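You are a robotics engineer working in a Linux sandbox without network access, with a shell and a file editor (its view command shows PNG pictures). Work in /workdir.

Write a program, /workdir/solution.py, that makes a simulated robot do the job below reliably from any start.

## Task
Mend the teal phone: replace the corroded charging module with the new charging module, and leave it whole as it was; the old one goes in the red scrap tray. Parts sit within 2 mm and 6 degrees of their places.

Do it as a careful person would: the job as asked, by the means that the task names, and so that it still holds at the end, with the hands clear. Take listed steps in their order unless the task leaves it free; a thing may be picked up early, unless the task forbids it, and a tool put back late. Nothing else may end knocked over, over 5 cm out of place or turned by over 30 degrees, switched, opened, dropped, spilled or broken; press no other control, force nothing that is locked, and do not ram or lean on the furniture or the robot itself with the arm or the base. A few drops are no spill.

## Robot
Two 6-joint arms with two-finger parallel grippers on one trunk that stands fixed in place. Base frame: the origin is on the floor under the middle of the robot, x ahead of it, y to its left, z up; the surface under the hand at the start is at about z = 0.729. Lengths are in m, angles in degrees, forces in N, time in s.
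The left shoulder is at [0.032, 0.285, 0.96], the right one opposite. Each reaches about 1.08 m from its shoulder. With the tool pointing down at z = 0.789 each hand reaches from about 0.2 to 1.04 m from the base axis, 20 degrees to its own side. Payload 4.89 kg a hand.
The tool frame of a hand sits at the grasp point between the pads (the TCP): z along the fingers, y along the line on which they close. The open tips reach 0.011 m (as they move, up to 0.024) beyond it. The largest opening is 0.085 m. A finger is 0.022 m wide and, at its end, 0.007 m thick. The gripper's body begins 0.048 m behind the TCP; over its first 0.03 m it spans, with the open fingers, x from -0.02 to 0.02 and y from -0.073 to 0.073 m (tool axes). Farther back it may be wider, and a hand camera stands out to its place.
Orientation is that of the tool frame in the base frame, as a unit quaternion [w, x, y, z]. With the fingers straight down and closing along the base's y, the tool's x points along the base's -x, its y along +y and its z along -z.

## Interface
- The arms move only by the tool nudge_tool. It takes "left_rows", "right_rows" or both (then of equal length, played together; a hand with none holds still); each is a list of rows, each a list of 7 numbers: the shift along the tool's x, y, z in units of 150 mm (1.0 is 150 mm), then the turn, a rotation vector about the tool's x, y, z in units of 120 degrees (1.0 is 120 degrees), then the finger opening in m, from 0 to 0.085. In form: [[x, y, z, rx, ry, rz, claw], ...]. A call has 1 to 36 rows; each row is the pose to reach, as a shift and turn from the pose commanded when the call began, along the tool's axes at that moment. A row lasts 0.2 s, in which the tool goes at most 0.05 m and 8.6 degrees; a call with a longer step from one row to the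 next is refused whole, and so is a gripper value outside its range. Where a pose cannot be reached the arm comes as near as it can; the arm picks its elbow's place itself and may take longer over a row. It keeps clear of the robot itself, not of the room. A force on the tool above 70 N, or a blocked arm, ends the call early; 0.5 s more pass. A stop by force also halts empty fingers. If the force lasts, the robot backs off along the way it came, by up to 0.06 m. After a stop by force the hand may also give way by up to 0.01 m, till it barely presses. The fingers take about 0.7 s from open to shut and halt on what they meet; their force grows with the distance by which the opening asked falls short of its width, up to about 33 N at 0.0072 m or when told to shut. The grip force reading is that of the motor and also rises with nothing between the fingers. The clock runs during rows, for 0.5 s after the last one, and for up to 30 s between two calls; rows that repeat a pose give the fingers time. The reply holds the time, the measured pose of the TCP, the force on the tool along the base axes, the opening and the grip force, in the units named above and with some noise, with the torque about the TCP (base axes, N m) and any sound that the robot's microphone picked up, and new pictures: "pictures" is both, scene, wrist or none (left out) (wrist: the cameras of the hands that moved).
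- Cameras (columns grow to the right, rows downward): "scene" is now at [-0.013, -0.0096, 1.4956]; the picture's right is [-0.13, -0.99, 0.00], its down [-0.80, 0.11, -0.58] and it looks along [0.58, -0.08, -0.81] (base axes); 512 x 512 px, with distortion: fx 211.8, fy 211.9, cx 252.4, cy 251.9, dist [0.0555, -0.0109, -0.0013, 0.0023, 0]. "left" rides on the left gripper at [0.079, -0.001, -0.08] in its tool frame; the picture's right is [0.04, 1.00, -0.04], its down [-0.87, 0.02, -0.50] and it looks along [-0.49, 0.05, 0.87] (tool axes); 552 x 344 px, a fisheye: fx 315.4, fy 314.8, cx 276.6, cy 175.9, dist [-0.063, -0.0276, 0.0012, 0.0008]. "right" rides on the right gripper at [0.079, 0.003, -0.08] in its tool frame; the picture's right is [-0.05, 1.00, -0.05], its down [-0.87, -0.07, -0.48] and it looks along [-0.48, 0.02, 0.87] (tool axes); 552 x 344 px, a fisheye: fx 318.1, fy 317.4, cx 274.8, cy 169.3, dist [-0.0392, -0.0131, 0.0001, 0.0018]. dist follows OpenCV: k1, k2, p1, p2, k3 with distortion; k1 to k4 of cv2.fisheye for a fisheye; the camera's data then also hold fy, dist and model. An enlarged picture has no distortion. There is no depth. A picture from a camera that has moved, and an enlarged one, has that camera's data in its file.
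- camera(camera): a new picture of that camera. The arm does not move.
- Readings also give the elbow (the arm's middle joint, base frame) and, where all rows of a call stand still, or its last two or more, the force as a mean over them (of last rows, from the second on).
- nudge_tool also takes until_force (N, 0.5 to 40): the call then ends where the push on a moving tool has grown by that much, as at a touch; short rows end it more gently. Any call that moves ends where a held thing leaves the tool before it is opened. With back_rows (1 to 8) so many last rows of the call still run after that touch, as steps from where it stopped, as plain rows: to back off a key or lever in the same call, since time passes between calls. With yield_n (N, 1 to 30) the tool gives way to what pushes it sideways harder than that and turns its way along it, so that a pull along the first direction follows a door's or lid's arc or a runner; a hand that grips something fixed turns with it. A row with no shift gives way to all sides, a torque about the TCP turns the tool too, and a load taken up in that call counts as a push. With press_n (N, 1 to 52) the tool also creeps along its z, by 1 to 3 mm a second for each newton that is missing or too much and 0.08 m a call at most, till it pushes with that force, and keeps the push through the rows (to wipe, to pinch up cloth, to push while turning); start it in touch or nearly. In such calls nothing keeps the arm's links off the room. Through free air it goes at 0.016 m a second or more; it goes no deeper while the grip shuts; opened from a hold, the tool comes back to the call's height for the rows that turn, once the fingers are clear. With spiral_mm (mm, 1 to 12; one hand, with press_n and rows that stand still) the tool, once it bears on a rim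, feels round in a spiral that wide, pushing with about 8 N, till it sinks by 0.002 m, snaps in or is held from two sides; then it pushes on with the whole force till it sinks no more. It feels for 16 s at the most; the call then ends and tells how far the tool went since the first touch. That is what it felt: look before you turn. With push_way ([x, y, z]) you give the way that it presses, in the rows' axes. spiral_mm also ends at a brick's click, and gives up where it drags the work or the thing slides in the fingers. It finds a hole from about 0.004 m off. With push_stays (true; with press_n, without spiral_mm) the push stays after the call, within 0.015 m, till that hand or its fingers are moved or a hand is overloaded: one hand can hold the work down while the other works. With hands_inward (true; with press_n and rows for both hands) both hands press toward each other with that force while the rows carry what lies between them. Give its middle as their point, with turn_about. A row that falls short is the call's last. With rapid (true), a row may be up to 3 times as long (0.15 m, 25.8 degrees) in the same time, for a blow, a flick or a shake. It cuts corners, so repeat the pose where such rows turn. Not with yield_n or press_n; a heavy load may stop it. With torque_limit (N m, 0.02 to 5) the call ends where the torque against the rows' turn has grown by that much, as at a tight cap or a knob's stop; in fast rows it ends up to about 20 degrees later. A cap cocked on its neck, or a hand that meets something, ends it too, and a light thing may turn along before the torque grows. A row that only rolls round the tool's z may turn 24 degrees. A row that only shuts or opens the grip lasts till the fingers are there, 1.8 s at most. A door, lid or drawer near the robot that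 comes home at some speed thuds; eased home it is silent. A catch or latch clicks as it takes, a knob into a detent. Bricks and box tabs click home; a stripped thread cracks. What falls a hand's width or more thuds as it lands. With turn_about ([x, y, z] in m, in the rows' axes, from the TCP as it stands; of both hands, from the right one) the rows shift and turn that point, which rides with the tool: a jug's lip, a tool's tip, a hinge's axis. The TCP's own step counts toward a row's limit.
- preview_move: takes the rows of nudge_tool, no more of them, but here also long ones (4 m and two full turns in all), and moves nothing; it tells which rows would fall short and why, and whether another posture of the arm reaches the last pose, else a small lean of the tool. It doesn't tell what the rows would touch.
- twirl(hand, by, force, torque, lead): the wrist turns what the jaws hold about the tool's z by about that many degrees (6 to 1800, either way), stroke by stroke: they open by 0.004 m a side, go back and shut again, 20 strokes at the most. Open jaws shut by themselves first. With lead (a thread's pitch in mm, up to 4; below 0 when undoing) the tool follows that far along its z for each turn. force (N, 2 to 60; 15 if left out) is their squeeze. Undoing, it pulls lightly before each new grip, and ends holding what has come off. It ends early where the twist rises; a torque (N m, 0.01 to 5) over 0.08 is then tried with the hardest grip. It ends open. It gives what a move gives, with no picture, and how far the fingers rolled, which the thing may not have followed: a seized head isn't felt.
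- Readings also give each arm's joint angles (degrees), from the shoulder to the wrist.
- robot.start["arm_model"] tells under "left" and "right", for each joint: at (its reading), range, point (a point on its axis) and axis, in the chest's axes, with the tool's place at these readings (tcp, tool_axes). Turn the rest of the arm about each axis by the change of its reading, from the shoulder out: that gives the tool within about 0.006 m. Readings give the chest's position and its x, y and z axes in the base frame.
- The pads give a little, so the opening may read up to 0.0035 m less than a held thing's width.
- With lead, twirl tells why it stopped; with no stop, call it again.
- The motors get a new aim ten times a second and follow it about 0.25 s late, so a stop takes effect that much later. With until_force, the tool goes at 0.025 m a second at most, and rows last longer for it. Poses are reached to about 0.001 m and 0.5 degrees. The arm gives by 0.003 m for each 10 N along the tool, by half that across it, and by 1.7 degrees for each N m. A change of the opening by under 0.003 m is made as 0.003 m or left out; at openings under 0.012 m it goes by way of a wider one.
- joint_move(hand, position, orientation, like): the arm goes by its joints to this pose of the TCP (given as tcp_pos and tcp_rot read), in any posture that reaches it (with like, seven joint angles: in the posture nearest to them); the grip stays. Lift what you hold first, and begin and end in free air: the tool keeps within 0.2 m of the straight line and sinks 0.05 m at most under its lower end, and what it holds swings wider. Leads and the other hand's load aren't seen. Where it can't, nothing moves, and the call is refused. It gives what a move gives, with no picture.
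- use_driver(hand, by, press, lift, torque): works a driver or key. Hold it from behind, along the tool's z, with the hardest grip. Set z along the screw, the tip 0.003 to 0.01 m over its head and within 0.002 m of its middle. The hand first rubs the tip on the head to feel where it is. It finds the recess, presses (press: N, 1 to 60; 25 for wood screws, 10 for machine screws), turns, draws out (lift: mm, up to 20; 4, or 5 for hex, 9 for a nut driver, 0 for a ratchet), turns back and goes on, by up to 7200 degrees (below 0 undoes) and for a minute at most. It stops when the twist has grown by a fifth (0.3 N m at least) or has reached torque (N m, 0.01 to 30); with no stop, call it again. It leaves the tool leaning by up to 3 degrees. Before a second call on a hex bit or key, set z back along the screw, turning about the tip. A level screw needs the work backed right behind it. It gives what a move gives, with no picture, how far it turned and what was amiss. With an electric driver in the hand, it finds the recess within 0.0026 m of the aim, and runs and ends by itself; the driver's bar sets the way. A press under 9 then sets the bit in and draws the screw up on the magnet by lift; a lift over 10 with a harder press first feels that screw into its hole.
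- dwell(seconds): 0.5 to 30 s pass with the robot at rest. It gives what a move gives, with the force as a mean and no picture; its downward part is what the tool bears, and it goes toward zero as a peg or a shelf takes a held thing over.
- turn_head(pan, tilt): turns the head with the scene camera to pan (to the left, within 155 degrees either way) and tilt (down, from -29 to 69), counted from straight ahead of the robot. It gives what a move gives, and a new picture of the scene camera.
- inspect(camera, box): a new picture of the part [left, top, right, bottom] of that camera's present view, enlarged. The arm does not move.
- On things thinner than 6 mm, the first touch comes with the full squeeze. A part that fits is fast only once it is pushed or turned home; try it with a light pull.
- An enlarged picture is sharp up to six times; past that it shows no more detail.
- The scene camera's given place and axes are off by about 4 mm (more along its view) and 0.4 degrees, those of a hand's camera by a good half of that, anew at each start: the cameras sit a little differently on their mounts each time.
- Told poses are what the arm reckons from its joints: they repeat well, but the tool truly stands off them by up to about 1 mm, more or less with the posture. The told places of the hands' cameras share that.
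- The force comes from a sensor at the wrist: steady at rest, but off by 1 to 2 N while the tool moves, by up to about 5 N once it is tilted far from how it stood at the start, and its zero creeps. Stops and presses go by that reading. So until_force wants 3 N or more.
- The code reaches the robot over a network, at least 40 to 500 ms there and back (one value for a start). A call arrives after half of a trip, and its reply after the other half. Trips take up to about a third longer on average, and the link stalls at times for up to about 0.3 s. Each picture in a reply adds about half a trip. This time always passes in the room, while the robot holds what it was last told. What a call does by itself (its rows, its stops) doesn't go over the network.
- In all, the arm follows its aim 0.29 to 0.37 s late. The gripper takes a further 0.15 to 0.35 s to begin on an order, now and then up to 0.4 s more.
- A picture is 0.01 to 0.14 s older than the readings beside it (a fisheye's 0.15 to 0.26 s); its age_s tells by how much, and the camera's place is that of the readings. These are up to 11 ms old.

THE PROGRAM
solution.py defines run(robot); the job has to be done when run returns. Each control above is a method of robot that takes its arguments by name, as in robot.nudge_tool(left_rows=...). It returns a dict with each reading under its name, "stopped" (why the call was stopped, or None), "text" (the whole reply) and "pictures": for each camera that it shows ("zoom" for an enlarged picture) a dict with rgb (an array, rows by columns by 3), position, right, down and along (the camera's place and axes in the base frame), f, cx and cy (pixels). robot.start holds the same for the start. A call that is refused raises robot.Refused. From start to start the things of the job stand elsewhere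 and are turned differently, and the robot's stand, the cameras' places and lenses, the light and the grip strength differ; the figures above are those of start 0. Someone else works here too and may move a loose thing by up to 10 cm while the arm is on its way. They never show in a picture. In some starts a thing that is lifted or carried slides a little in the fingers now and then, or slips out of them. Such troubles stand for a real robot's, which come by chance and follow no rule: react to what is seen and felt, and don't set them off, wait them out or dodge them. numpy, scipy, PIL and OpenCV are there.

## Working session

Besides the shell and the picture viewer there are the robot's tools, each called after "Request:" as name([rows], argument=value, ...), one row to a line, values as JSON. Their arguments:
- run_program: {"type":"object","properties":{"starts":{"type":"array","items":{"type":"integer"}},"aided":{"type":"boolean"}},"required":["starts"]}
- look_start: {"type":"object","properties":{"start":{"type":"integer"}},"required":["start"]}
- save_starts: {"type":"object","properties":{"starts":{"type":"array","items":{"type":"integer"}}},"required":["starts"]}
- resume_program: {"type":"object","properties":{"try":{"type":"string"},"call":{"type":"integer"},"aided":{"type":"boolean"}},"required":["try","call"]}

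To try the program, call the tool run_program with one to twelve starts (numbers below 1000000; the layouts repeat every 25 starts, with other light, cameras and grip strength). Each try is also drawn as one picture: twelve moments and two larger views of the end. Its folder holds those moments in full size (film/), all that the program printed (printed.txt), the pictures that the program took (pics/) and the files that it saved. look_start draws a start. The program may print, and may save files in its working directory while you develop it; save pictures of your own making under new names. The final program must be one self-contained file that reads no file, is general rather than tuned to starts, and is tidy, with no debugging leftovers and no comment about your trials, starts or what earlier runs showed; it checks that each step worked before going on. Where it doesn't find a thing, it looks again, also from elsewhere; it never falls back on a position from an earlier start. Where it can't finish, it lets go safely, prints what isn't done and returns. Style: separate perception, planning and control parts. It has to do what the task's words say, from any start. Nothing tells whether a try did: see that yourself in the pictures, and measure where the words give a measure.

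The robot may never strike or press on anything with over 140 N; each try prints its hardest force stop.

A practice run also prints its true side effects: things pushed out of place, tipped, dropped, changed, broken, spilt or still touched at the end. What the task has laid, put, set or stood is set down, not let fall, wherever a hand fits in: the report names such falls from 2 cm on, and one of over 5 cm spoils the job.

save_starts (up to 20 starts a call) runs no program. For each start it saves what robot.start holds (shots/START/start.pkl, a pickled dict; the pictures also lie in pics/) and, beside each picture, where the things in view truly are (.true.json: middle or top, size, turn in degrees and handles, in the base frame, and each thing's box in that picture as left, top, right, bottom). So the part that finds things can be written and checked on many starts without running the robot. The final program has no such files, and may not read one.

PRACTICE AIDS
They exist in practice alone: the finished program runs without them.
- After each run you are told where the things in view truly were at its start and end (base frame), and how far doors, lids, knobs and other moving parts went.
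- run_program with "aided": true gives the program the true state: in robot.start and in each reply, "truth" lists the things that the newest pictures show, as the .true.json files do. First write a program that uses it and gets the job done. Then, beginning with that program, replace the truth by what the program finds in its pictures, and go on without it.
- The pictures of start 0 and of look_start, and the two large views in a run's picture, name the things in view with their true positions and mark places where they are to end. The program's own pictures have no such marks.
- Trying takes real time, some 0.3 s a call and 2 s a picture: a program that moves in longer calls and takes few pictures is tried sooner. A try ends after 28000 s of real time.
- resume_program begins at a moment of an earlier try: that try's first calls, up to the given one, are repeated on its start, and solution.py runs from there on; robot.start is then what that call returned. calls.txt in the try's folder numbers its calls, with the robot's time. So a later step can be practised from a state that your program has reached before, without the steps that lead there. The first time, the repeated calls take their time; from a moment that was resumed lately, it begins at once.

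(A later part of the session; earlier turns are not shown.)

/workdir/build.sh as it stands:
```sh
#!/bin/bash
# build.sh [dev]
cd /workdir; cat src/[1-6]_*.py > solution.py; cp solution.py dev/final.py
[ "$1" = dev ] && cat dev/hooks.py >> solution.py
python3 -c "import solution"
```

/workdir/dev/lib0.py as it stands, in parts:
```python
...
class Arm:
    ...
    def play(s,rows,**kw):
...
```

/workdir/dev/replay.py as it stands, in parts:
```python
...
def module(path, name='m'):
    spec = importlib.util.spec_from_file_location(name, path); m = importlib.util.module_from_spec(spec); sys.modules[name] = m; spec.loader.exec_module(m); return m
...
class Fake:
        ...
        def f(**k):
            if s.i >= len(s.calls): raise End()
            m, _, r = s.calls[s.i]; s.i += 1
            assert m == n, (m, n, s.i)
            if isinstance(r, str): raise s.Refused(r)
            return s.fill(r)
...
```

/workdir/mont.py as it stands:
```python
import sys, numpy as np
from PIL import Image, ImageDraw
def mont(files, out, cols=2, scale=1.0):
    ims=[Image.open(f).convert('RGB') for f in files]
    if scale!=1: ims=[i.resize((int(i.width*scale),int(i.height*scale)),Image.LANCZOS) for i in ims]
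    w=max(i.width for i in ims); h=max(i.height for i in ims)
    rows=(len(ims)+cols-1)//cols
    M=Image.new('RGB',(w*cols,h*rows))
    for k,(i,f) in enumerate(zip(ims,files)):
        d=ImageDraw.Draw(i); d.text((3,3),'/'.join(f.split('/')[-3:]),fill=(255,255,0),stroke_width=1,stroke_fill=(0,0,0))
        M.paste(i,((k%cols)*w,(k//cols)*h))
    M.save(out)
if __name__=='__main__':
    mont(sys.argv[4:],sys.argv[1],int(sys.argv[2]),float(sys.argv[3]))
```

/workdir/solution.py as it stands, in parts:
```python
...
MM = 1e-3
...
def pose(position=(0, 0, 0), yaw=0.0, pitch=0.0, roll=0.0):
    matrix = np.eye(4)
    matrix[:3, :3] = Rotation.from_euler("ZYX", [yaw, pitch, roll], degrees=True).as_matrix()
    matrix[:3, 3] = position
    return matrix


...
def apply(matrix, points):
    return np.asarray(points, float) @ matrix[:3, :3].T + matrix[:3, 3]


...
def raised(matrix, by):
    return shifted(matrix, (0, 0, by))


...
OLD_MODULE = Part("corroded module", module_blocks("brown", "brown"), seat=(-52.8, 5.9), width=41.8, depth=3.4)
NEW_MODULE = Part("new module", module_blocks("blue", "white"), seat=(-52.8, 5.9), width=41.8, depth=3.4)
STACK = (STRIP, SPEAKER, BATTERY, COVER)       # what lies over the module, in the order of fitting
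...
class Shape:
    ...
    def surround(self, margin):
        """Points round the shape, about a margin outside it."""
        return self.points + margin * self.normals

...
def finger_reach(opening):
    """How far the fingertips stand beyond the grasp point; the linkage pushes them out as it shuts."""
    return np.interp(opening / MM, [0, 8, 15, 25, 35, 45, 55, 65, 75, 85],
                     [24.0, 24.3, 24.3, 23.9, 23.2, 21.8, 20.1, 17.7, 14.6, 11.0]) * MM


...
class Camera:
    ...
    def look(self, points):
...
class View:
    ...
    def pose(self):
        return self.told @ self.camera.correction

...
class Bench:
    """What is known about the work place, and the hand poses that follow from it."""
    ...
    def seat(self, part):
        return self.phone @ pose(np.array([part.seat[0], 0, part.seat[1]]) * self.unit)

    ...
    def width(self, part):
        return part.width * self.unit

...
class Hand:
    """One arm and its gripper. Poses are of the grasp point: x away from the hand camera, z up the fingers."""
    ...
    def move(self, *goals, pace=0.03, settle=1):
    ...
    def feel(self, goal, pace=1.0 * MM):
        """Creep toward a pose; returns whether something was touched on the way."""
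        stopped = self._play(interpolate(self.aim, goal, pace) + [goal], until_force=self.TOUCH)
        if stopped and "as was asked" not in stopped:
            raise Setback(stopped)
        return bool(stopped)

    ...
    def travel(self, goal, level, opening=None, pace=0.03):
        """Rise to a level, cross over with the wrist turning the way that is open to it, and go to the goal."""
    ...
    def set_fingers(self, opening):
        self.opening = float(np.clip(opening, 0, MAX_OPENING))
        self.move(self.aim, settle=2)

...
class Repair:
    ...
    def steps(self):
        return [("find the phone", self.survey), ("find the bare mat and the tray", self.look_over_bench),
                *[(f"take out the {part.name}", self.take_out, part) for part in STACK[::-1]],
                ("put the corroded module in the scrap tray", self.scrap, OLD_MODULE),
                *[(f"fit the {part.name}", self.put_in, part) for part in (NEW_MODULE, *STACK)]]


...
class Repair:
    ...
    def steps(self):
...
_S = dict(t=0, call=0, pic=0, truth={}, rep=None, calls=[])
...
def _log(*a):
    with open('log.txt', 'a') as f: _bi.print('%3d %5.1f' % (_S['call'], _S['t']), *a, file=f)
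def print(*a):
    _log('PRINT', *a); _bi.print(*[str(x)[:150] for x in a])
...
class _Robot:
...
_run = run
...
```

```bash
cd /workdir && mkdir -p old && mv src/5_job.py old/5_job_v1.py && rm .gitignore && for s in 1 4 7; do echo "#### $s"; grep -B7 -A0 "PRINT Trying again: stopped" runs/016_start$s/log.txt | cut -c1-150; done
```

```text
#### 1
 74 145.6     mv   tip (-51.8 0.3 30.0 | 0.1 0.2 0.1) err [-0.11 -0.24 -0.57] w 53.5/53.1 g 0 f [-0.2 -0.1  0. ] 
 75 145.6   fit corroded module [17] score 0.98 seat (-0.2 0.0 -0.2 | -0.0 0.0 0.1) chg (-0.2 0.0 -0.2 | -0.0 0.0 0.1) vs truth [-0.53 -0.49 -0.39] ya
 75 145.6  -grasp corroded module
 76 148.2     mv   tip (-52.1 0.3 9.0 | 0.1 0.2 0.1) err [-0.   -0.2   0.08] w 43.7/43.5 g 0 f [-0.4  0.   0.6] 
 77 150.1     mv F tip (-52.1 0.4 2.8 | 0.1 0.2 0.1) err [-0.   -0.3  -0.12] w 43.7/43.5 g 0 f [-0.1 -0.5  0.9] 
 78 151.8     mv   tip (-52.1 0.2 3.7 | 0.3 -0.0 -0.0) err [-0.   -0.2  -1.42] w 41.2/36.1 g 21 f [-0.6 -0.1  2.8] 
 79 153.3     mv   tip (-52.0 0.4 14.3 | 0.1 0.0 0.0) err [0. 0. 0.] w 33.6/36.1 g 0 f [-0.4  0.  -0.4] ): the held thing left the tool; the comma
 79 153.3 PRINT Trying again: stopped in row 5 (right hand): the held thing left the tool; the commanded pose is now the measured one
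--
186 331.7  -grasp battery
187 334.2     mv   tip (-183.9 118.7 -16.5 | -0.1 0.1 -0.0) err [-0.33 -0.83  0.05] w 52.1/52.2 g 0 f [-0.4 -0.1  0.4] 
188 336.2     mv F tip (-184.1 118.4 -25.4 | -0.2 0.1 -0.0) err [-0.13 -0.53 -0.05] w 52.1/52.2 g 0 f [-0.5 -0.2  0.3] 
189 337.9     mv   tip (-184.1 118.5 -26.5 | -0.1 0.1 -0.0) err [-0.13 -0.63 -0.15] w 45.1/40.2 g 21 f [-0.4  0.1  0.1] 
190 339.2     mv   tip (-183.8 118.5 -18.4 | -0.1 0.0 0.0) err [-0.43 -0.63 -0.25] w 45.1/40.2 g 21 f [-0.3 -0.1 -0.6] 
190 339.2  -carry
191 341.6     mv   tip (-59.9 38.7 16.0 | -0.1 0.5 0.1) err [0. 0. 0.] w 40.0/40.2 g 0 f [-0.4 -0.3 -0.1] ): the held thing left the tool; the comma
191 341.6 PRINT Trying again: stopped in row 9 (right hand): the held thing left the tool; the commanded pose is now the measured one
#### 4
 36  71.6  -grasp battery
 37  73.8     mv   tip (-0.8 0.2 14.2 | -0.1 0.0 -0.2) err [-0.26 -0.51  0.17] w 52.2/51.5 g 0 f [0.1 0.4 0.7] 
 38  76.0     mv F tip (-0.4 0.4 5.6 | -0.1 0.0 -0.2) err [-0.56 -0.81 -0.23] w 52.2/51.5 g 0 f [0.5 0.4 0.4] 
 39  77.8     mv   tip (-0.3 0.6 4.4 | -0.1 0.0 -0.1) err [-0.56 -1.01 -0.33] w 44.4/39.5 g 19 f [0.4 0.2 0.5] 
 40  80.0     mv   tip (-0.7 0.2 19.9 | -0.1 -0.1 -0.1) err [-0.26 -0.51  0.17] w 44.4/39.5 g 18 f [ 0.3  0.4 -0.7] heard: pop 
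 40  80.0  -carry
 41  81.7     mv   tip (-61.2 68.9 17.7 | -0.1 -0.3 -0.3) err [0. 0. 0.] w 39.2/39.5 g 0 f [ 0.2  0.4 -0.3] ): the held thing left the tool; the comma
 41  81.7 PRINT Trying again: stopped in row 6 (right hand): the held thing left the tool; the commanded pose is now the measured one
#### 7
 74 155.7     mv   tip (-52.6 -0.2 29.2 | 0.1 0.1 0.1) err [0.5  0.13 0.25] w 53.6/53.3 g 0 f [-0.2 -0.1 -0.5] 
 75 155.7   fit corroded module [17] score 0.98 seat (0.6 -0.1 -0.7 | -0.1 -0.1 0.1) chg (0.6 -0.1 -0.7 | -0.1 -0.1 0.1) vs truth [ 0.28  0.02 -1.3 ] 
 75 155.7  -grasp corroded module
 76 158.2     mv   tip (-52.0 -0.3 8.3 | 0.3 0.1 -0.0) err [0.49 0.1  0.12] w 43.5/43.7 g 0 f [ 0.2 -0.1 -0.1] 
 77 160.2     mv F tip (-51.6 -0.1 2.7 | 0.1 0.1 -0.0) err [ 0.09 -0.   -0.68] w 43.5/43.7 g 1 f [ 0.1 -0.6  2.5] 
 78 162.7     mv   tip (-51.7 0.0 3.6 | -0.2 0.0 0.1) err [ 0.19 -0.1  -1.88] w 41.1/36.3 g 20 f [-0.8 -0.5  5.1] 
 79 164.4     mv   tip (-51.7 -0.2 15.0 | -0.2 0.0 0.1) err [0. 0. 0.] w 34.0/36.3 g 0 f [-0.1 -0.2 -0.6] ): the held thing left the tool; the comma
 79 164.4 PRINT Trying again: stopped in row 6 (right hand): the held thing left the tool; the commanded pose is now the measured one
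```

```bash
cd /workdir && awk '/== loosen/{f=1} f' runs/016_start5/log.txt | cut -c1-175 | head -20; grep -E "survey|touch_off|screw|balance|tray" runs/016_start*/log.txt | cut -c10-190
```

```text
 73 143.2 == loosen corroded module
 74 147.6     mv   tip (-50.1 0.4 29.5 | 0.1 -0.1 -0.0) err [ 0.11 -0.36 -0.24] w 52.0/51.7 g 0 f [ 0.   0.  -0.1] 
 75 147.6   fit corroded module [17] score 0.98 seat (0.1 0.1 0.1 | -0.0 0.3 0.1) chg (0.1 0.1 0.1 | -0.0 0.3 0.1) vs truth [-0.3 -0.1 -0.8] yaw -0.2 tilt 0
 75 147.6  -grasp corroded module
 76 149.8     mv   tip (-50.0 0.6 9.8 | 0.1 -0.1 -0.0) err [ 0.15 -0.42 -0.67] w 41.9/42.1 g 0 f [0.  0.1 0.5] 
 77 151.7     mv F tip (-49.9 0.4 3.0 | 0.1 -0.1 -0.0) err [-0.05 -0.32 -0.27] w 41.9/42.1 g 0 f [0.3 0.1 0.2] 
 78 153.6     mv   tip (-49.6 -0.3 5.0 | 0.1 -0.2 -0.0) err [-0.45  0.28 -3.27] w 33.9/34.7 g 1 f [-1.1 -1.3  7.2] 
 78 153.6 PRINT Trying again: the fingers did not close on the corroded module
 78 153.6  -let_go
 79 155.0     mv   tip (-49.6 -0.3 5.0 | 0.1 -0.2 -0.0) err [-0.45  0.28 -3.27] w 33.9/34.7 g 1 f [-0.7 -1.2  7.3] 
 80 156.0     mv   tip (-49.7 -0.0 25.5 | 0.1 -0.1 -0.0) err [0. 0. 0.] w 33.9/34.7 g 0 f [ 0.1 -0.4 -0.2] ): the held thing left the tool; the comma
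 81 156.9     mv   tip (-49.7 -0.0 25.5 | 0.0 -0.1 -0.0) err [ 0.1 -0.2 -0.5] w 33.9/34.7 g 0 f [ 0.  -0.1 -0.2] 
 81 156.9 == loosen corroded module
 82 159.5     mv   tip (-49.9 0.3 29.3 | 0.1 -0.1 -0.0) err [-0.05 -0.22  0.03] w 52.0/51.7 g 0 f [ 0.3 -0.2 -0.3] 
 83 159.5   fit corroded module [18] score 0.98 seat (0.1 0.2 -0.0 | -0.0 0.3 0.1) chg (0.1 0.1 -0.1 | -0.0 0.3 0.1) vs truth [-0.23 -0.02 -0.89] yaw -0.2 tilt 0
 83 159.5  -grasp corroded module
 84 161.6     mv   tip (-50.1 0.3 9.0 | 0.1 -0.1 -0.0) err [ 0.21 -0.05  0.04] w 41.9/42.1 g 0 f [ 0.1 -0.3  0.2] 
 85 163.6     mv F tip (-50.2 0.0 2.7 | 0.0 -0.1 -0.1) err [ 0.21  0.15 -0.06] w 41.9/42.1 g 1 f [-0.1 -0.7  0.9] 
 86 165.3     mv   tip (-49.9 -0.2 5.2 | 0.1 -0.1 -0.1) err [-0.09  0.35 -3.56] w 33.9/34.7 g 1 f [-1.3 -1.4  7.5] 
 86 165.3 PRINT Trying again: the fingers did not close on the corroded module
start1/log.txt:  4   5.7   balance scene [1.   0.99 1.  ] light 170
start1/log.txt:  6  11.8   balance right [1.02 0.99 0.99] light 144
start1/log.txt:  6  11.8   no screw 2 [747.63 -71.13 757.  ]
start1/log.txt:  6  11.8   no screw 2 [748.51 -20.94 757.  ]
start1/log.txt:  8  15.7   survey 4 (670.6 -45.6 763.2 | 0.0 0.0 0.0) scale 1.0031 cam (0.0 -0.0 0.0 | -0.0 0.0 -0.2) miss 0.017
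start1/log.txt: 10  19.0   survey 6 (671.2 -45.4 767.1 | -0.0 0.0 0.0) scale 0.9822 cam (-0.8 1.3 0.5 | 0.0 -0.0 -0.2) miss 0.022
start1/log.txt: 13  23.3   survey 10 (670.9 -45.6 767.3 | -0.3 0.0 0.0) scale 0.9823 cam (-0.1 0.9 0.3 | 0.3 -0.2 -0.4) miss 0.028
start1/log.txt: 15  26.6   survey 12 (671.0 -45.6 767.2 | -0.0 0.0 0.0) scale 0.9824 cam (-1.5 0.9 0.3 | 0.1 0.2 -0.3) miss 0.068
start1/log.txt: 18  33.8   touch_off -5.08 {'name': 'phone body', 'centre': [0.671, -0.045, 0.765], 'size': [0.062, 0.135, 0.014], 'yaw': -90.0, 'tilt': 0, 'foot_top_z': [0.758, 0.7
start1/log.txt: 20  37.7   tray 7 score 0.97 (683.0 -293.6 751.3 | -10.0 0.0 0.0) [[0.671, -0.291, 0.752], 170.0]
start1/log.txt: 97 183.9   tray 20 score 0.38 (669.0 -295.6 751.3 | -15.0 0.0 0.0) [[0.671, -0.291, 0.752], 170.0]
start1/log.txt: 99 185.7   tray 21 score 0.32 (671.0 -295.6 751.3 | 0.0 0.0 0.0) [[0.671, -0.291, 0.752], 170.0]
start1/log.txt:109 203.0   tray 24 score 0.68 (670.9 -295.3 751.3 | -10.0 0.0 0.0) [[0.671, -0.291, 0.752], 170.0]
start1/log.txt:253 440.9   tray 46 score 0.68 (670.9 -295.7 751.3 | -10.0 0.0 0.0) [[0.671, -0.291, 0.752], 170.0]
start1/log.txt:253 440.9 PRINT The phone is mended and the corroded module lies in the scrap tray.
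start4/log.txt:  4   6.1   balance scene [1.09 0.97 0.95] light 138
start4/log.txt:  6  12.4   balance right [1.05 0.97 0.98] light 152
start4/log.txt:  6  12.4   no screw 2 [697.06  42.44 757.  ]
start4/log.txt:  6  12.4   no screw 2 [682.38  90.45 757.  ]
start4/log.txt:  8  16.5   survey 4 (611.9 46.0 759.5 | 17.7 0.0 0.0) scale 0.9999 cam (-0.0 -0.0 -0.0 | -0.0 0.0 -0.3) miss 0.020
start4/log.txt: 10  19.9   survey 6 (611.2 42.1 764.5 | 17.7 0.0 0.0) scale 0.9721 cam (0.2 -2.0 -0.8 | -0.0 0.1 -0.2) miss 0.025
start4/log.txt: 13  24.4   survey 10 (611.0 41.9 764.8 | 17.6 0.0 0.0) scale 0.9708 cam (0.4 -1.9 -0.9 | 0.1 0.0 -0.2) miss 0.026
start4/log.txt: 15  27.8   survey 12 (610.9 42.0 765.2 | 17.7 0.0 0.0) scale 0.9685 cam (-0.1 -1.1 -0.7 | 0.0 0.2 0.0) miss 0.033
start4/log.txt: 18  34.6   touch_off -1.75 {'name': 'phone body', 'centre': [0.61, 0.043, 0.766], 'size': [0.061, 0.134, 0.013], 'yaw': -72.0, 'tilt': 0, 'foot_top_z': [0.759, 0.773
start4/log.txt: 20  39.0   tray 7 score 0.84 (632.9 -196.0 752.7 | -90.0 0.0 0.0) [[0.632, -0.192, 0.753], -91.0]
start4/log.txt: 87 156.4 PRINT Stopped: the fingers do not get down beside the battery. Not done: take out the battery; take out the speaker box; take out the link strip; pull the c
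start5/log.txt:  4   6.8   balance scene [1.   1.01 1.  ] light 145
start5/log.txt:  6  12.7   balance right [1.   1.01 1.  ] light 140
start5/log.txt:  6  12.7   no screw 2 [819.67 -87.09 733.  ]
start5/log.txt:  6  12.7   no screw 2 [806.68 -38.6  733.  ]
start5/log.txt:  8  16.6   no screw 3 [806.68 -38.6  733.  ]
start5/log.txt:  8  16.6   survey 3 (729.1 -81.9 738.2 | 14.7 0.0 0.0) scale 1.0034 cam (-0.1 -0.0 0.0 | -0.1 -0.1 0.1) miss 0.012
start5/log.txt: 10  20.0   survey 5 (728.8 -86.7 748.0 | 14.7 0.0 0.0) scale 0.9481 cam (-0.3 -1.7 -0.8 | -0.1 -0.1 0.1) miss 0.011
start5/log.txt: 13  24.3   survey 9 (728.9 -86.5 748.0 | 14.9 0.0 0.0) scale 0.9489 cam (-0.5 -1.9 -1.1 | -0.2 -0.0 -0.0) miss 0.033
start5/log.txt: 15  27.8   survey 11 (728.9 -86.6 747.9 | 14.8 0.0 0.0) scale 0.9494 cam (-0.2 -2.1 -1.1 | -0.1 -0.1 -0.0) miss 0.036
start5/log.txt: 18  34.4   touch_off -0.26 {'name': 'phone body', 'centre': [0.729, -0.086, 0.751], 'size': [0.06, 0.131, 0.013], 'yaw': -75.0, 'tilt': 0, 'foot_top_z': [0.744, 0.75
start5/log.txt: 20  38.4   tray 7 score 0.98 (764.9 -344.6 737.2 | 10.0 0.0 0.0) [[0.751, -0.34, 0.738], -171.0]
start5/log.txt:118 215.0 PRINT Stopped: the fingers did not close on the corroded module. Not done: pull the corroded module free; put the corroded module in the scrap tray; fit the
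start7/log.txt:  4   6.4   balance scene [0.93 1.05 1.02] light 153
start7/log.txt:  6  12.4   balance right [0.94 1.04 1.03] light 160
start7/log.txt:  6  12.4   no screw 2 [720.82 -76.27 739.  ]
start7/log.txt:  6  12.4   no screw 2 [731.26 -27.17 739.  ]
start7/log.txt:  8  16.5   survey 4 (642.6 -35.3 747.5 | -12.2 0.0 0.0) scale 1.0062 cam (-0.0 -0.0 0.1 | -0.0 -0.0 0.1) miss 0.015
start7/log.txt: 10  20.1   survey 6 (643.5 -36.2 749.8 | -12.3 0.0 0.0) scale 0.9934 cam (-1.3 0.3 0.1 | 0.0 -0.1 0.0) miss 0.016
start7/log.txt: 13  24.7   survey 10 (643.1 -35.8 751.0 | -12.3 0.0 0.0) scale 0.9875 cam (-1.4 0.5 0.1 | 0.1 0.1 -0.1) miss 0.025
start7/log.txt: 15  28.3   survey 12 (643.1 -35.8 751.1 | -12.2 0.0 0.0) scale 0.9872 cam (-1.8 0.7 0.0 | 0.1 0.2 -0.0) miss 0.032
start7/log.txt: 18  35.0   touch_off 0.70 {'name': 'phone body', 'centre': [0.644, -0.036, 0.755], 'size': [0.062, 0.136, 0.014], 'yaw': -102.0, 'tilt': 0, 'foot_top_z': [0.748, 0.7
start7/log.txt: 20  39.0   tray 7 score 0.98 (645.1 -247.8 740.9 | 0.0 0.0 0.0) [[0.641, -0.247, 0.741], 4.0]
start7/log.txt: 97 196.8   tray 20 score 0.39 (641.1 -241.8 740.9 | 0.0 0.0 0.0) [[0.641, -0.247, 0.741], 4.0]
start7/log.txt:107 212.3   tray 23 score 0.72 (640.7 -248.9 740.9 | 5.0 0.0 0.0) [[0.641, -0.247, 0.741], 4.0]
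start7/log.txt:235 444.4   tray 42 score 0.73 (641.2 -248.8 740.9 | 5.0 0.0 0.0) [[0.642, -0.247, 0.741], 4.0]
start7/log.txt:235 444.4 PRINT The phone is mended and the corroded module lies in the scrap tray.
```

```bash
cd /workdir && cat > dev/resume.py <<'EOF'
"""resume.py run call [script.py] : build a dev solution.py that goes on from that call (script defines go(rep))"""
import sys, base64, zlib, subprocess; sys.path.insert(0,'/workdir/dev')
from replay import *
run=os.path.abspath(sys.argv[1]); N=int(sys.argv[2])
m=module(run+'/solution.py','old'); f=Fake(run); f.calls=f.calls[:N]; lens=f.start['pictures']
cur=[0]; old=m.Repair.persist
def persist(s,*a): old(s,*a); cur[0]+=1
m.Repair.persist=persist
last={}; play=m.Hand._play
def _play(h,*a,**k):
    r=play(h,*a,**k); last[h.side]=h.opening; return r
m.Hand._play=_play
cwd=os.getcwd(); os.chdir(tempfile.mkdtemp())
try: m._run(m._Robot(f))
except End: pass
os.chdir(cwd); r=m._S['rep']; b=r.bench; sc=r.scout
keep=b.mat_room>0.03
st=dict(step=cur[0],phone=b.phone,scale=b.scale,places={p.name:v for p,v in b.places.items()},fitted=[p.name for p in b.fitted],tray=b.tray,mat=(b.mat_points[keep].astype('f4'),b.mat_room[keep].astype('f4')),
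  corr=sc.wrist.correction,bal=(sc.wrist.balance,sc.scene.balance),mount=(sc.wrist.mount,sc.scene.mount),held=r.held and r.held.name,grip=r.grip,aim=r.hand.aim,opening=last['right'],lens=lens)
subprocess.run(['./build.sh','dev'])
with open('solution.py','a') as o:
    o.write('\n_STATE=%r\n'%base64.b64encode(zlib.compress(pickle.dumps(st))))
    o.write(open('dev/resume_tail.py').read())
    if len(sys.argv)>3: o.write(open(sys.argv[3]).read()+'\nRepair.steps=lambda s:[("go",lambda: go(s))]\nATTEMPTS=1\n')
print('step',cur[0],r.steps()[cur[0]][0],'held',st['held'])
EOF
cat > dev/resume_tail.py <<'EOF'
import base64 as _b64, zlib as _zl
_st = _pk.loads(_zl.decompress(_b64.b64decode(_STATE))); _init0 = Repair.__init__; _steps0 = Repair.steps
def _init(s, robot):
    robot.start = dict(robot.start, pictures=_st['lens'], arm_model=robot.start.get('arm_model') or {'right': {'point': [[0.06, -0.42, 0]]}, 'left': {'point': [[0.06, 0.42, 0]]}})
    _init0(s, robot); P = {p.name: p for p in (*STACK, OLD_MODULE, NEW_MODULE)}; sc = s.scout
    b = s.bench = sc.bench = Bench(_st['phone'], _st['scale'])
    b.places = {P[k]: v for k, v in _st['places'].items()}; b.fitted = {P[k] for k in _st['fitted']}; b.tray = _st['tray']; b.mat_points, b.mat_room = (x.astype(float) for x in _st['mat'])
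    sc.wrist.correction = _st['corr']; sc.wrist.balance, sc.scene.balance = _st['bal']; sc.wrist.mount, sc.scene.mount = _st['mount']
    s.held = P.get(_st['held']); s.grip = _st['grip']; s.hand.aim = _st['aim']; s.hand.opening = _st['opening']; s.hand.loaded = bool(s.held)
Repair.__init__ = _init
Repair.steps = lambda s: _steps0(s)[_st['step']:]
EOF
cat > /tmp/x1.py <<'EOF'
def go(r):
    b,h,sc=r.bench,r.hand,r.scout; seat=b.seat(OLD_MODULE); w=b.width(OLD_MODULE)
    at=lambda x,y,z,op,yaw=0: b.phone@pose((x*b.unit,y*b.unit,z*MM+finger_reach(op)),yaw)
    pic=lambda: sc.wrist.look(apply(seat,b.shapes[OLD_MODULE].surround(0.004)))
    # touch heights with several openings over the side ribs
    for op in (w-0.006,w+0.0012,w+0.005,w+0.002,w+0.008):
        h.travel(at(-52.8,0,9,op),0,op); h.set_fingers(op); h.feel(at(-52.8,0,0,op)); _log('TOUCH y',op*1000,(h.width-w)*1000)
    op=w+0.0024; h.travel(at(-52.8,0,9,op),0,op); h.set_fingers(op); h.feel(at(-52.8,0,3,op)); pic()
    h.set_fingers(w-0.001); pic(); h.set_fingers(w-0.005); pic(); h.set_fingers(w+0.004)
    wx=23*b.unit
    for op in (wx+0.006,wx+0.002):
        h.travel(at(-52.8,0,9,op,90),b.travel_level,op); h.set_fingers(op); h.feel(at(-52.8,0,0,op,90)); _log('TOUCH x',op*1000,(h.width-wx)*1000)
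    pic(); h.set_fingers(wx-0.005); pic(); h.sounds=''
    for k in range(8):
        h.move(raised(h.aim,0.002))
        if 'pop' in h.sounds: break
    pic()
    for k in range(3): h.move(h.aim,settle=34)
    pic()
EOF
python3 dev/resume.py runs/016_start5 75 /tmp/x1.py
```

```text
step 6 pull the corroded module free held None
```

Request:
resume_program(try="016_start5", call=75, aided=true)

```text
start 5: the program ran to its end; ended at 241 s after 47 calls; force stops 0; side effects: none; picture: runs/017_start5/film.png
truly, at the start (base frame, m): phone body middle [0.729, -0.086, 0.751], turned -75.0 degrees; charging module middle [0.664, -0.222, 0.738], turned 105.0 degrees; teal back cover middle [0.729, -0.086, 0.754], turned -75.0 degrees; scrap top [0.751, -0.34, 0.732], turned -171.0 degrees; phone holder middle [0.729, -0.086, 0.738], turned -75.0 degrees; port repair parts board middle [0.738, -0.101, 0.728], turned -94.0 degrees; red scrap tray middle [0.751, -0.34, 0.738], turned -171.0 degrees
truly, at the end (base frame, m): phone body middle [0.729, -0.086, 0.751], turned -75.0 degrees; charging module middle [0.664, -0.222, 0.738], turned 105.0 degrees; link strip middle [0.44, -0.22, 0.724], turned -75.0 degrees; speaker box middle [0.533, -0.245, 0.725], turned -75.0 degrees; flat battery middle [0.554, 0.032, 0.724], turned -75.0 degrees; teal back cover middle [0.516, -0.103, 0.727], turned -75.0 degrees; corroded charging module middle [0.685, -0.098, 0.753], turned -76.0 degrees; scrap top [0.751, -0.34, 0.732], turned -171.0 degrees; red scrap tray middle [0.751, -0.34, 0.738], turned -171.0 degrees; phone holder middle [0.729, -0.086, 0.738], turned -75.0 degrees; port repair parts board middle [0.738, -0.101, 0.728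], turned -94.0 degrees
The phone is mended and the corroded module lies in the scrap tray.
```

```bash
cd /workdir && cut -c1-150 runs/017_start5/log.txt | grep -v " 9\.[0-9] | \| 8\.[5-9] | "; python3 mont.py /tmp/o.png 3 1 $(ls runs/017_start5/pics/*zoom.png | tail -7 | head -6)
```

```text
  3 153.5     mv F tip (-49.8 -0.0 5.4 | 0.1 -0.1 -0.0) err [-0.29 -0.06  0.  ] w 33.9/33.7 g 0 f [ 0.2 -0.2  0.9] ): the force on the tool changed by
  3 153.5 TOUCH y 33.68613311684412 -5.786133116844116
  4 155.5     mv   tip (-50.0 0.0 8.2 | 0.1 -0.1 -0.0) err [-0.09 -0.06  0.82] w 41.3/40.9 g 0 f [ 0.3 -0.1  0. ] 
  6 159.4     mv F tip (-50.1 0.3 2.8 | 0.1 -0.1 -0.1) err [ 0.11 -0.36  0.  ] w 41.3/40.9 g 0 f [0.4 0.  1.2] d): the force on the tool changed by as
  6 159.4 TOUCH y 40.886133116844114 1.6138668831558873
  9 165.0     mv F tip (-50.1 0.1 2.3 | 0.1 -0.1 -0.0) err [ 0.01 -0.06  0.  ] w 45.1/44.7 g 0 f [0.2 0.1 0.7] d): the force on the tool changed by as
  9 165.0 TOUCH y 44.68613311684411 5.413866883155885
 12 170.3     mv F tip (-50.3 0.2 3.1 | 0.1 0.0 -0.1) err [ 0.21 -0.16  0.  ] w 40.0/41.7 g 0 f [-0.2  0.   0.1] ): the force on the tool changed by a
 12 170.3 TOUCH y 41.68613311684412 0.3138668831558847
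 15 176.1     mv F tip (-50.3 0.2 2.5 | 0.1 0.0 0.0) err [ 0.21 -0.16  0.  ] w 48.0/47.7 g 0 f [ 0.1 -0.1  0.5] ): the force on the tool changed by as
 15 176.1 TOUCH y 47.68613311684412 8.313866883155885
 18 181.6     mv F tip (-50.2 0.6 2.8 | 0.1 0.0 -0.1) err [ 0.21 -0.56  0.  ] w 41.9/42.1 g 0 f [ 0.2 -0.2  1. ] ): the force on the tool changed by a
 20 183.1     mv   tip (-50.0 -0.2 2.9 | 0.1 0.0 -0.1) err [-0.19  0.14 -0.4 ] w 39.7/38.7 g 1 f [ 0.9 -2.   2. ] 
 22 184.9     mv   tip (-50.0 -0.2 3.0 | 0.1 -0.1 -0.2) err [-0.09  0.04 -0.5 ] w 39.7/34.7 g 19 f [ 0.3 -0.7  3.2] 
 24 186.9     mv   tip (-50.1 -0.0 2.6 | 0.1 -0.1 -0.2) err [ 0.01 -0.06  0.4 ] w 43.5/43.7 g 0 f [0.1 0.5 0. ] 
 25 187.8     mv   tip (-51.1 0.2 21.8 | 0.1 -0.1 -0.2) err [ 1.01 -0.06 -0.2 ] w 43.5/43.7 g 0 f [ 0.1  0.1 -0.2] 
 26 192.9     mv   tip (-50.3 0.4 8.4 | 89.8 -0.2 -0.1) err [ 0.31 -0.26  0.54] w 27.5/27.8 g 0 f [-0.1 -0.3  0.6] 
 27 194.3     mv   tip (-50.3 0.4 8.4 | 89.8 -0.2 -0.1) err [ 0.31 -0.26  0.54] w 27.5/27.8 g 0 f [-0.1 -0.4  0.4] 
 28 196.9     mv F tip (-50.3 0.7 2.7 | 89.8 -0.1 -0.1) err [ 0.41 -0.56  0.  ] w 27.5/27.8 g 0 f [-0.3 -0.6  1. ] d): the force on the tool changed b
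 28 196.9 TOUCH x 27.83686750448361 5.663132495516393
 29 197.8     mv   tip (-50.1 0.4 19.6 | 89.8 -0.2 -0.1) err [ 0.11 -0.26  0.3 ] w 27.5/27.8 g 0 f [ 0.   0.3 -0.3] 
 32 203.3     mv F tip (-49.7 0.6 3.0 | 89.8 -0.1 -0.1) err [-0.19 -0.66  0.  ] w 23.7/23.8 g 0 f [0.1 0.1 1.4] ): the force on the tool changed by as
 32 203.3 TOUCH x 23.836867504483607 1.8631324955163917
 34 205.2     mv   tip (-50.1 0.6 3.1 | 89.9 -0.1 -0.1) err [ 0.11 -0.56 -0.2 ] w 22.1/16.8 g 19 f [-0.1  0.3  0.5] 
 36 206.6     mv   tip (-50.1 0.6 3.1 | 89.9 -0.1 -0.1) err [ 0.11 -0.56  1.8 ] w 22.1/16.8 g 19 f [ 0.1  0.6 -2.4] 
 37 207.7     mv   tip (-50.1 0.6 3.2 | 89.9 -0.1 -0.1) err [ 0.11 -0.56  3.7 ] w 22.1/16.8 g 19 f [ 0.3  0.5 -8. ] 
 38 208.9     mv   tip (-50.0 0.6 3.3 | 89.9 -0.1 -0.1) err [ 0.01 -0.56  5.6 ] w 22.1/16.8 g 19 f [  0.5   0.6 -14.1] 
 39 210.0     mv   tip (-50.1 0.6 10.5 | 89.8 -0.1 -0.1) err [ 0.11 -0.56  0.4 ] w 22.1/16.8 g 19 f [ 0.4 -0.3  0.4] heard: pop 
 41 218.0     mv   tip (-50.1 0.6 10.5 | 89.8 -0.1 -0.1) err [ 0.11 -0.56  0.4 ] w 22.1/16.8 g 19 f [0.3 0.1 0.3] 
 42 225.7     mv   tip (-50.1 0.6 10.5 | 89.8 -0.1 -0.1) err [ 0.11 -0.56  0.4 ] w 22.1/16.8 g 18 f [ 0.7 -0.2  0.4] 
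 43 233.5     mv   tip (-50.1 0.6 10.5 | 89.8 -0.1 -0.1) err [ 0.11 -0.56  0.4 ] w 21.6/16.8 g 19 f [0.6 0.  0.3] 
 44 233.5 PRINT The phone is mended and the corroded module lies in the scrap tray.
 44 233.5  -let_go
 45 235.4     mv   tip (-50.1 0.6 10.9 | 89.8 -0.1 -0.1) err [ 0.11 -0.56  0.4 ] w 28.0/27.6 g 0 f [0.2 0.1 0.7] 
 46 236.8     mv   tip (-50.2 0.4 30.4 | 89.8 -0.1 -0.1) err [0.1 0.2 0.5] w 28.0/27.6 g 0 f [ 0.3  0.2 -0.3] 
 47 241.2     mv   tip (-200.0 -167.5 287.1 | -14.9 -0.1 0.3) err [ 1.7 -0.3  1.6] w 28.0/27.6 g 0 f [0.4 0.1 0.3] 
 47 241.2 real 81 s cpu 1 s pics 7
```

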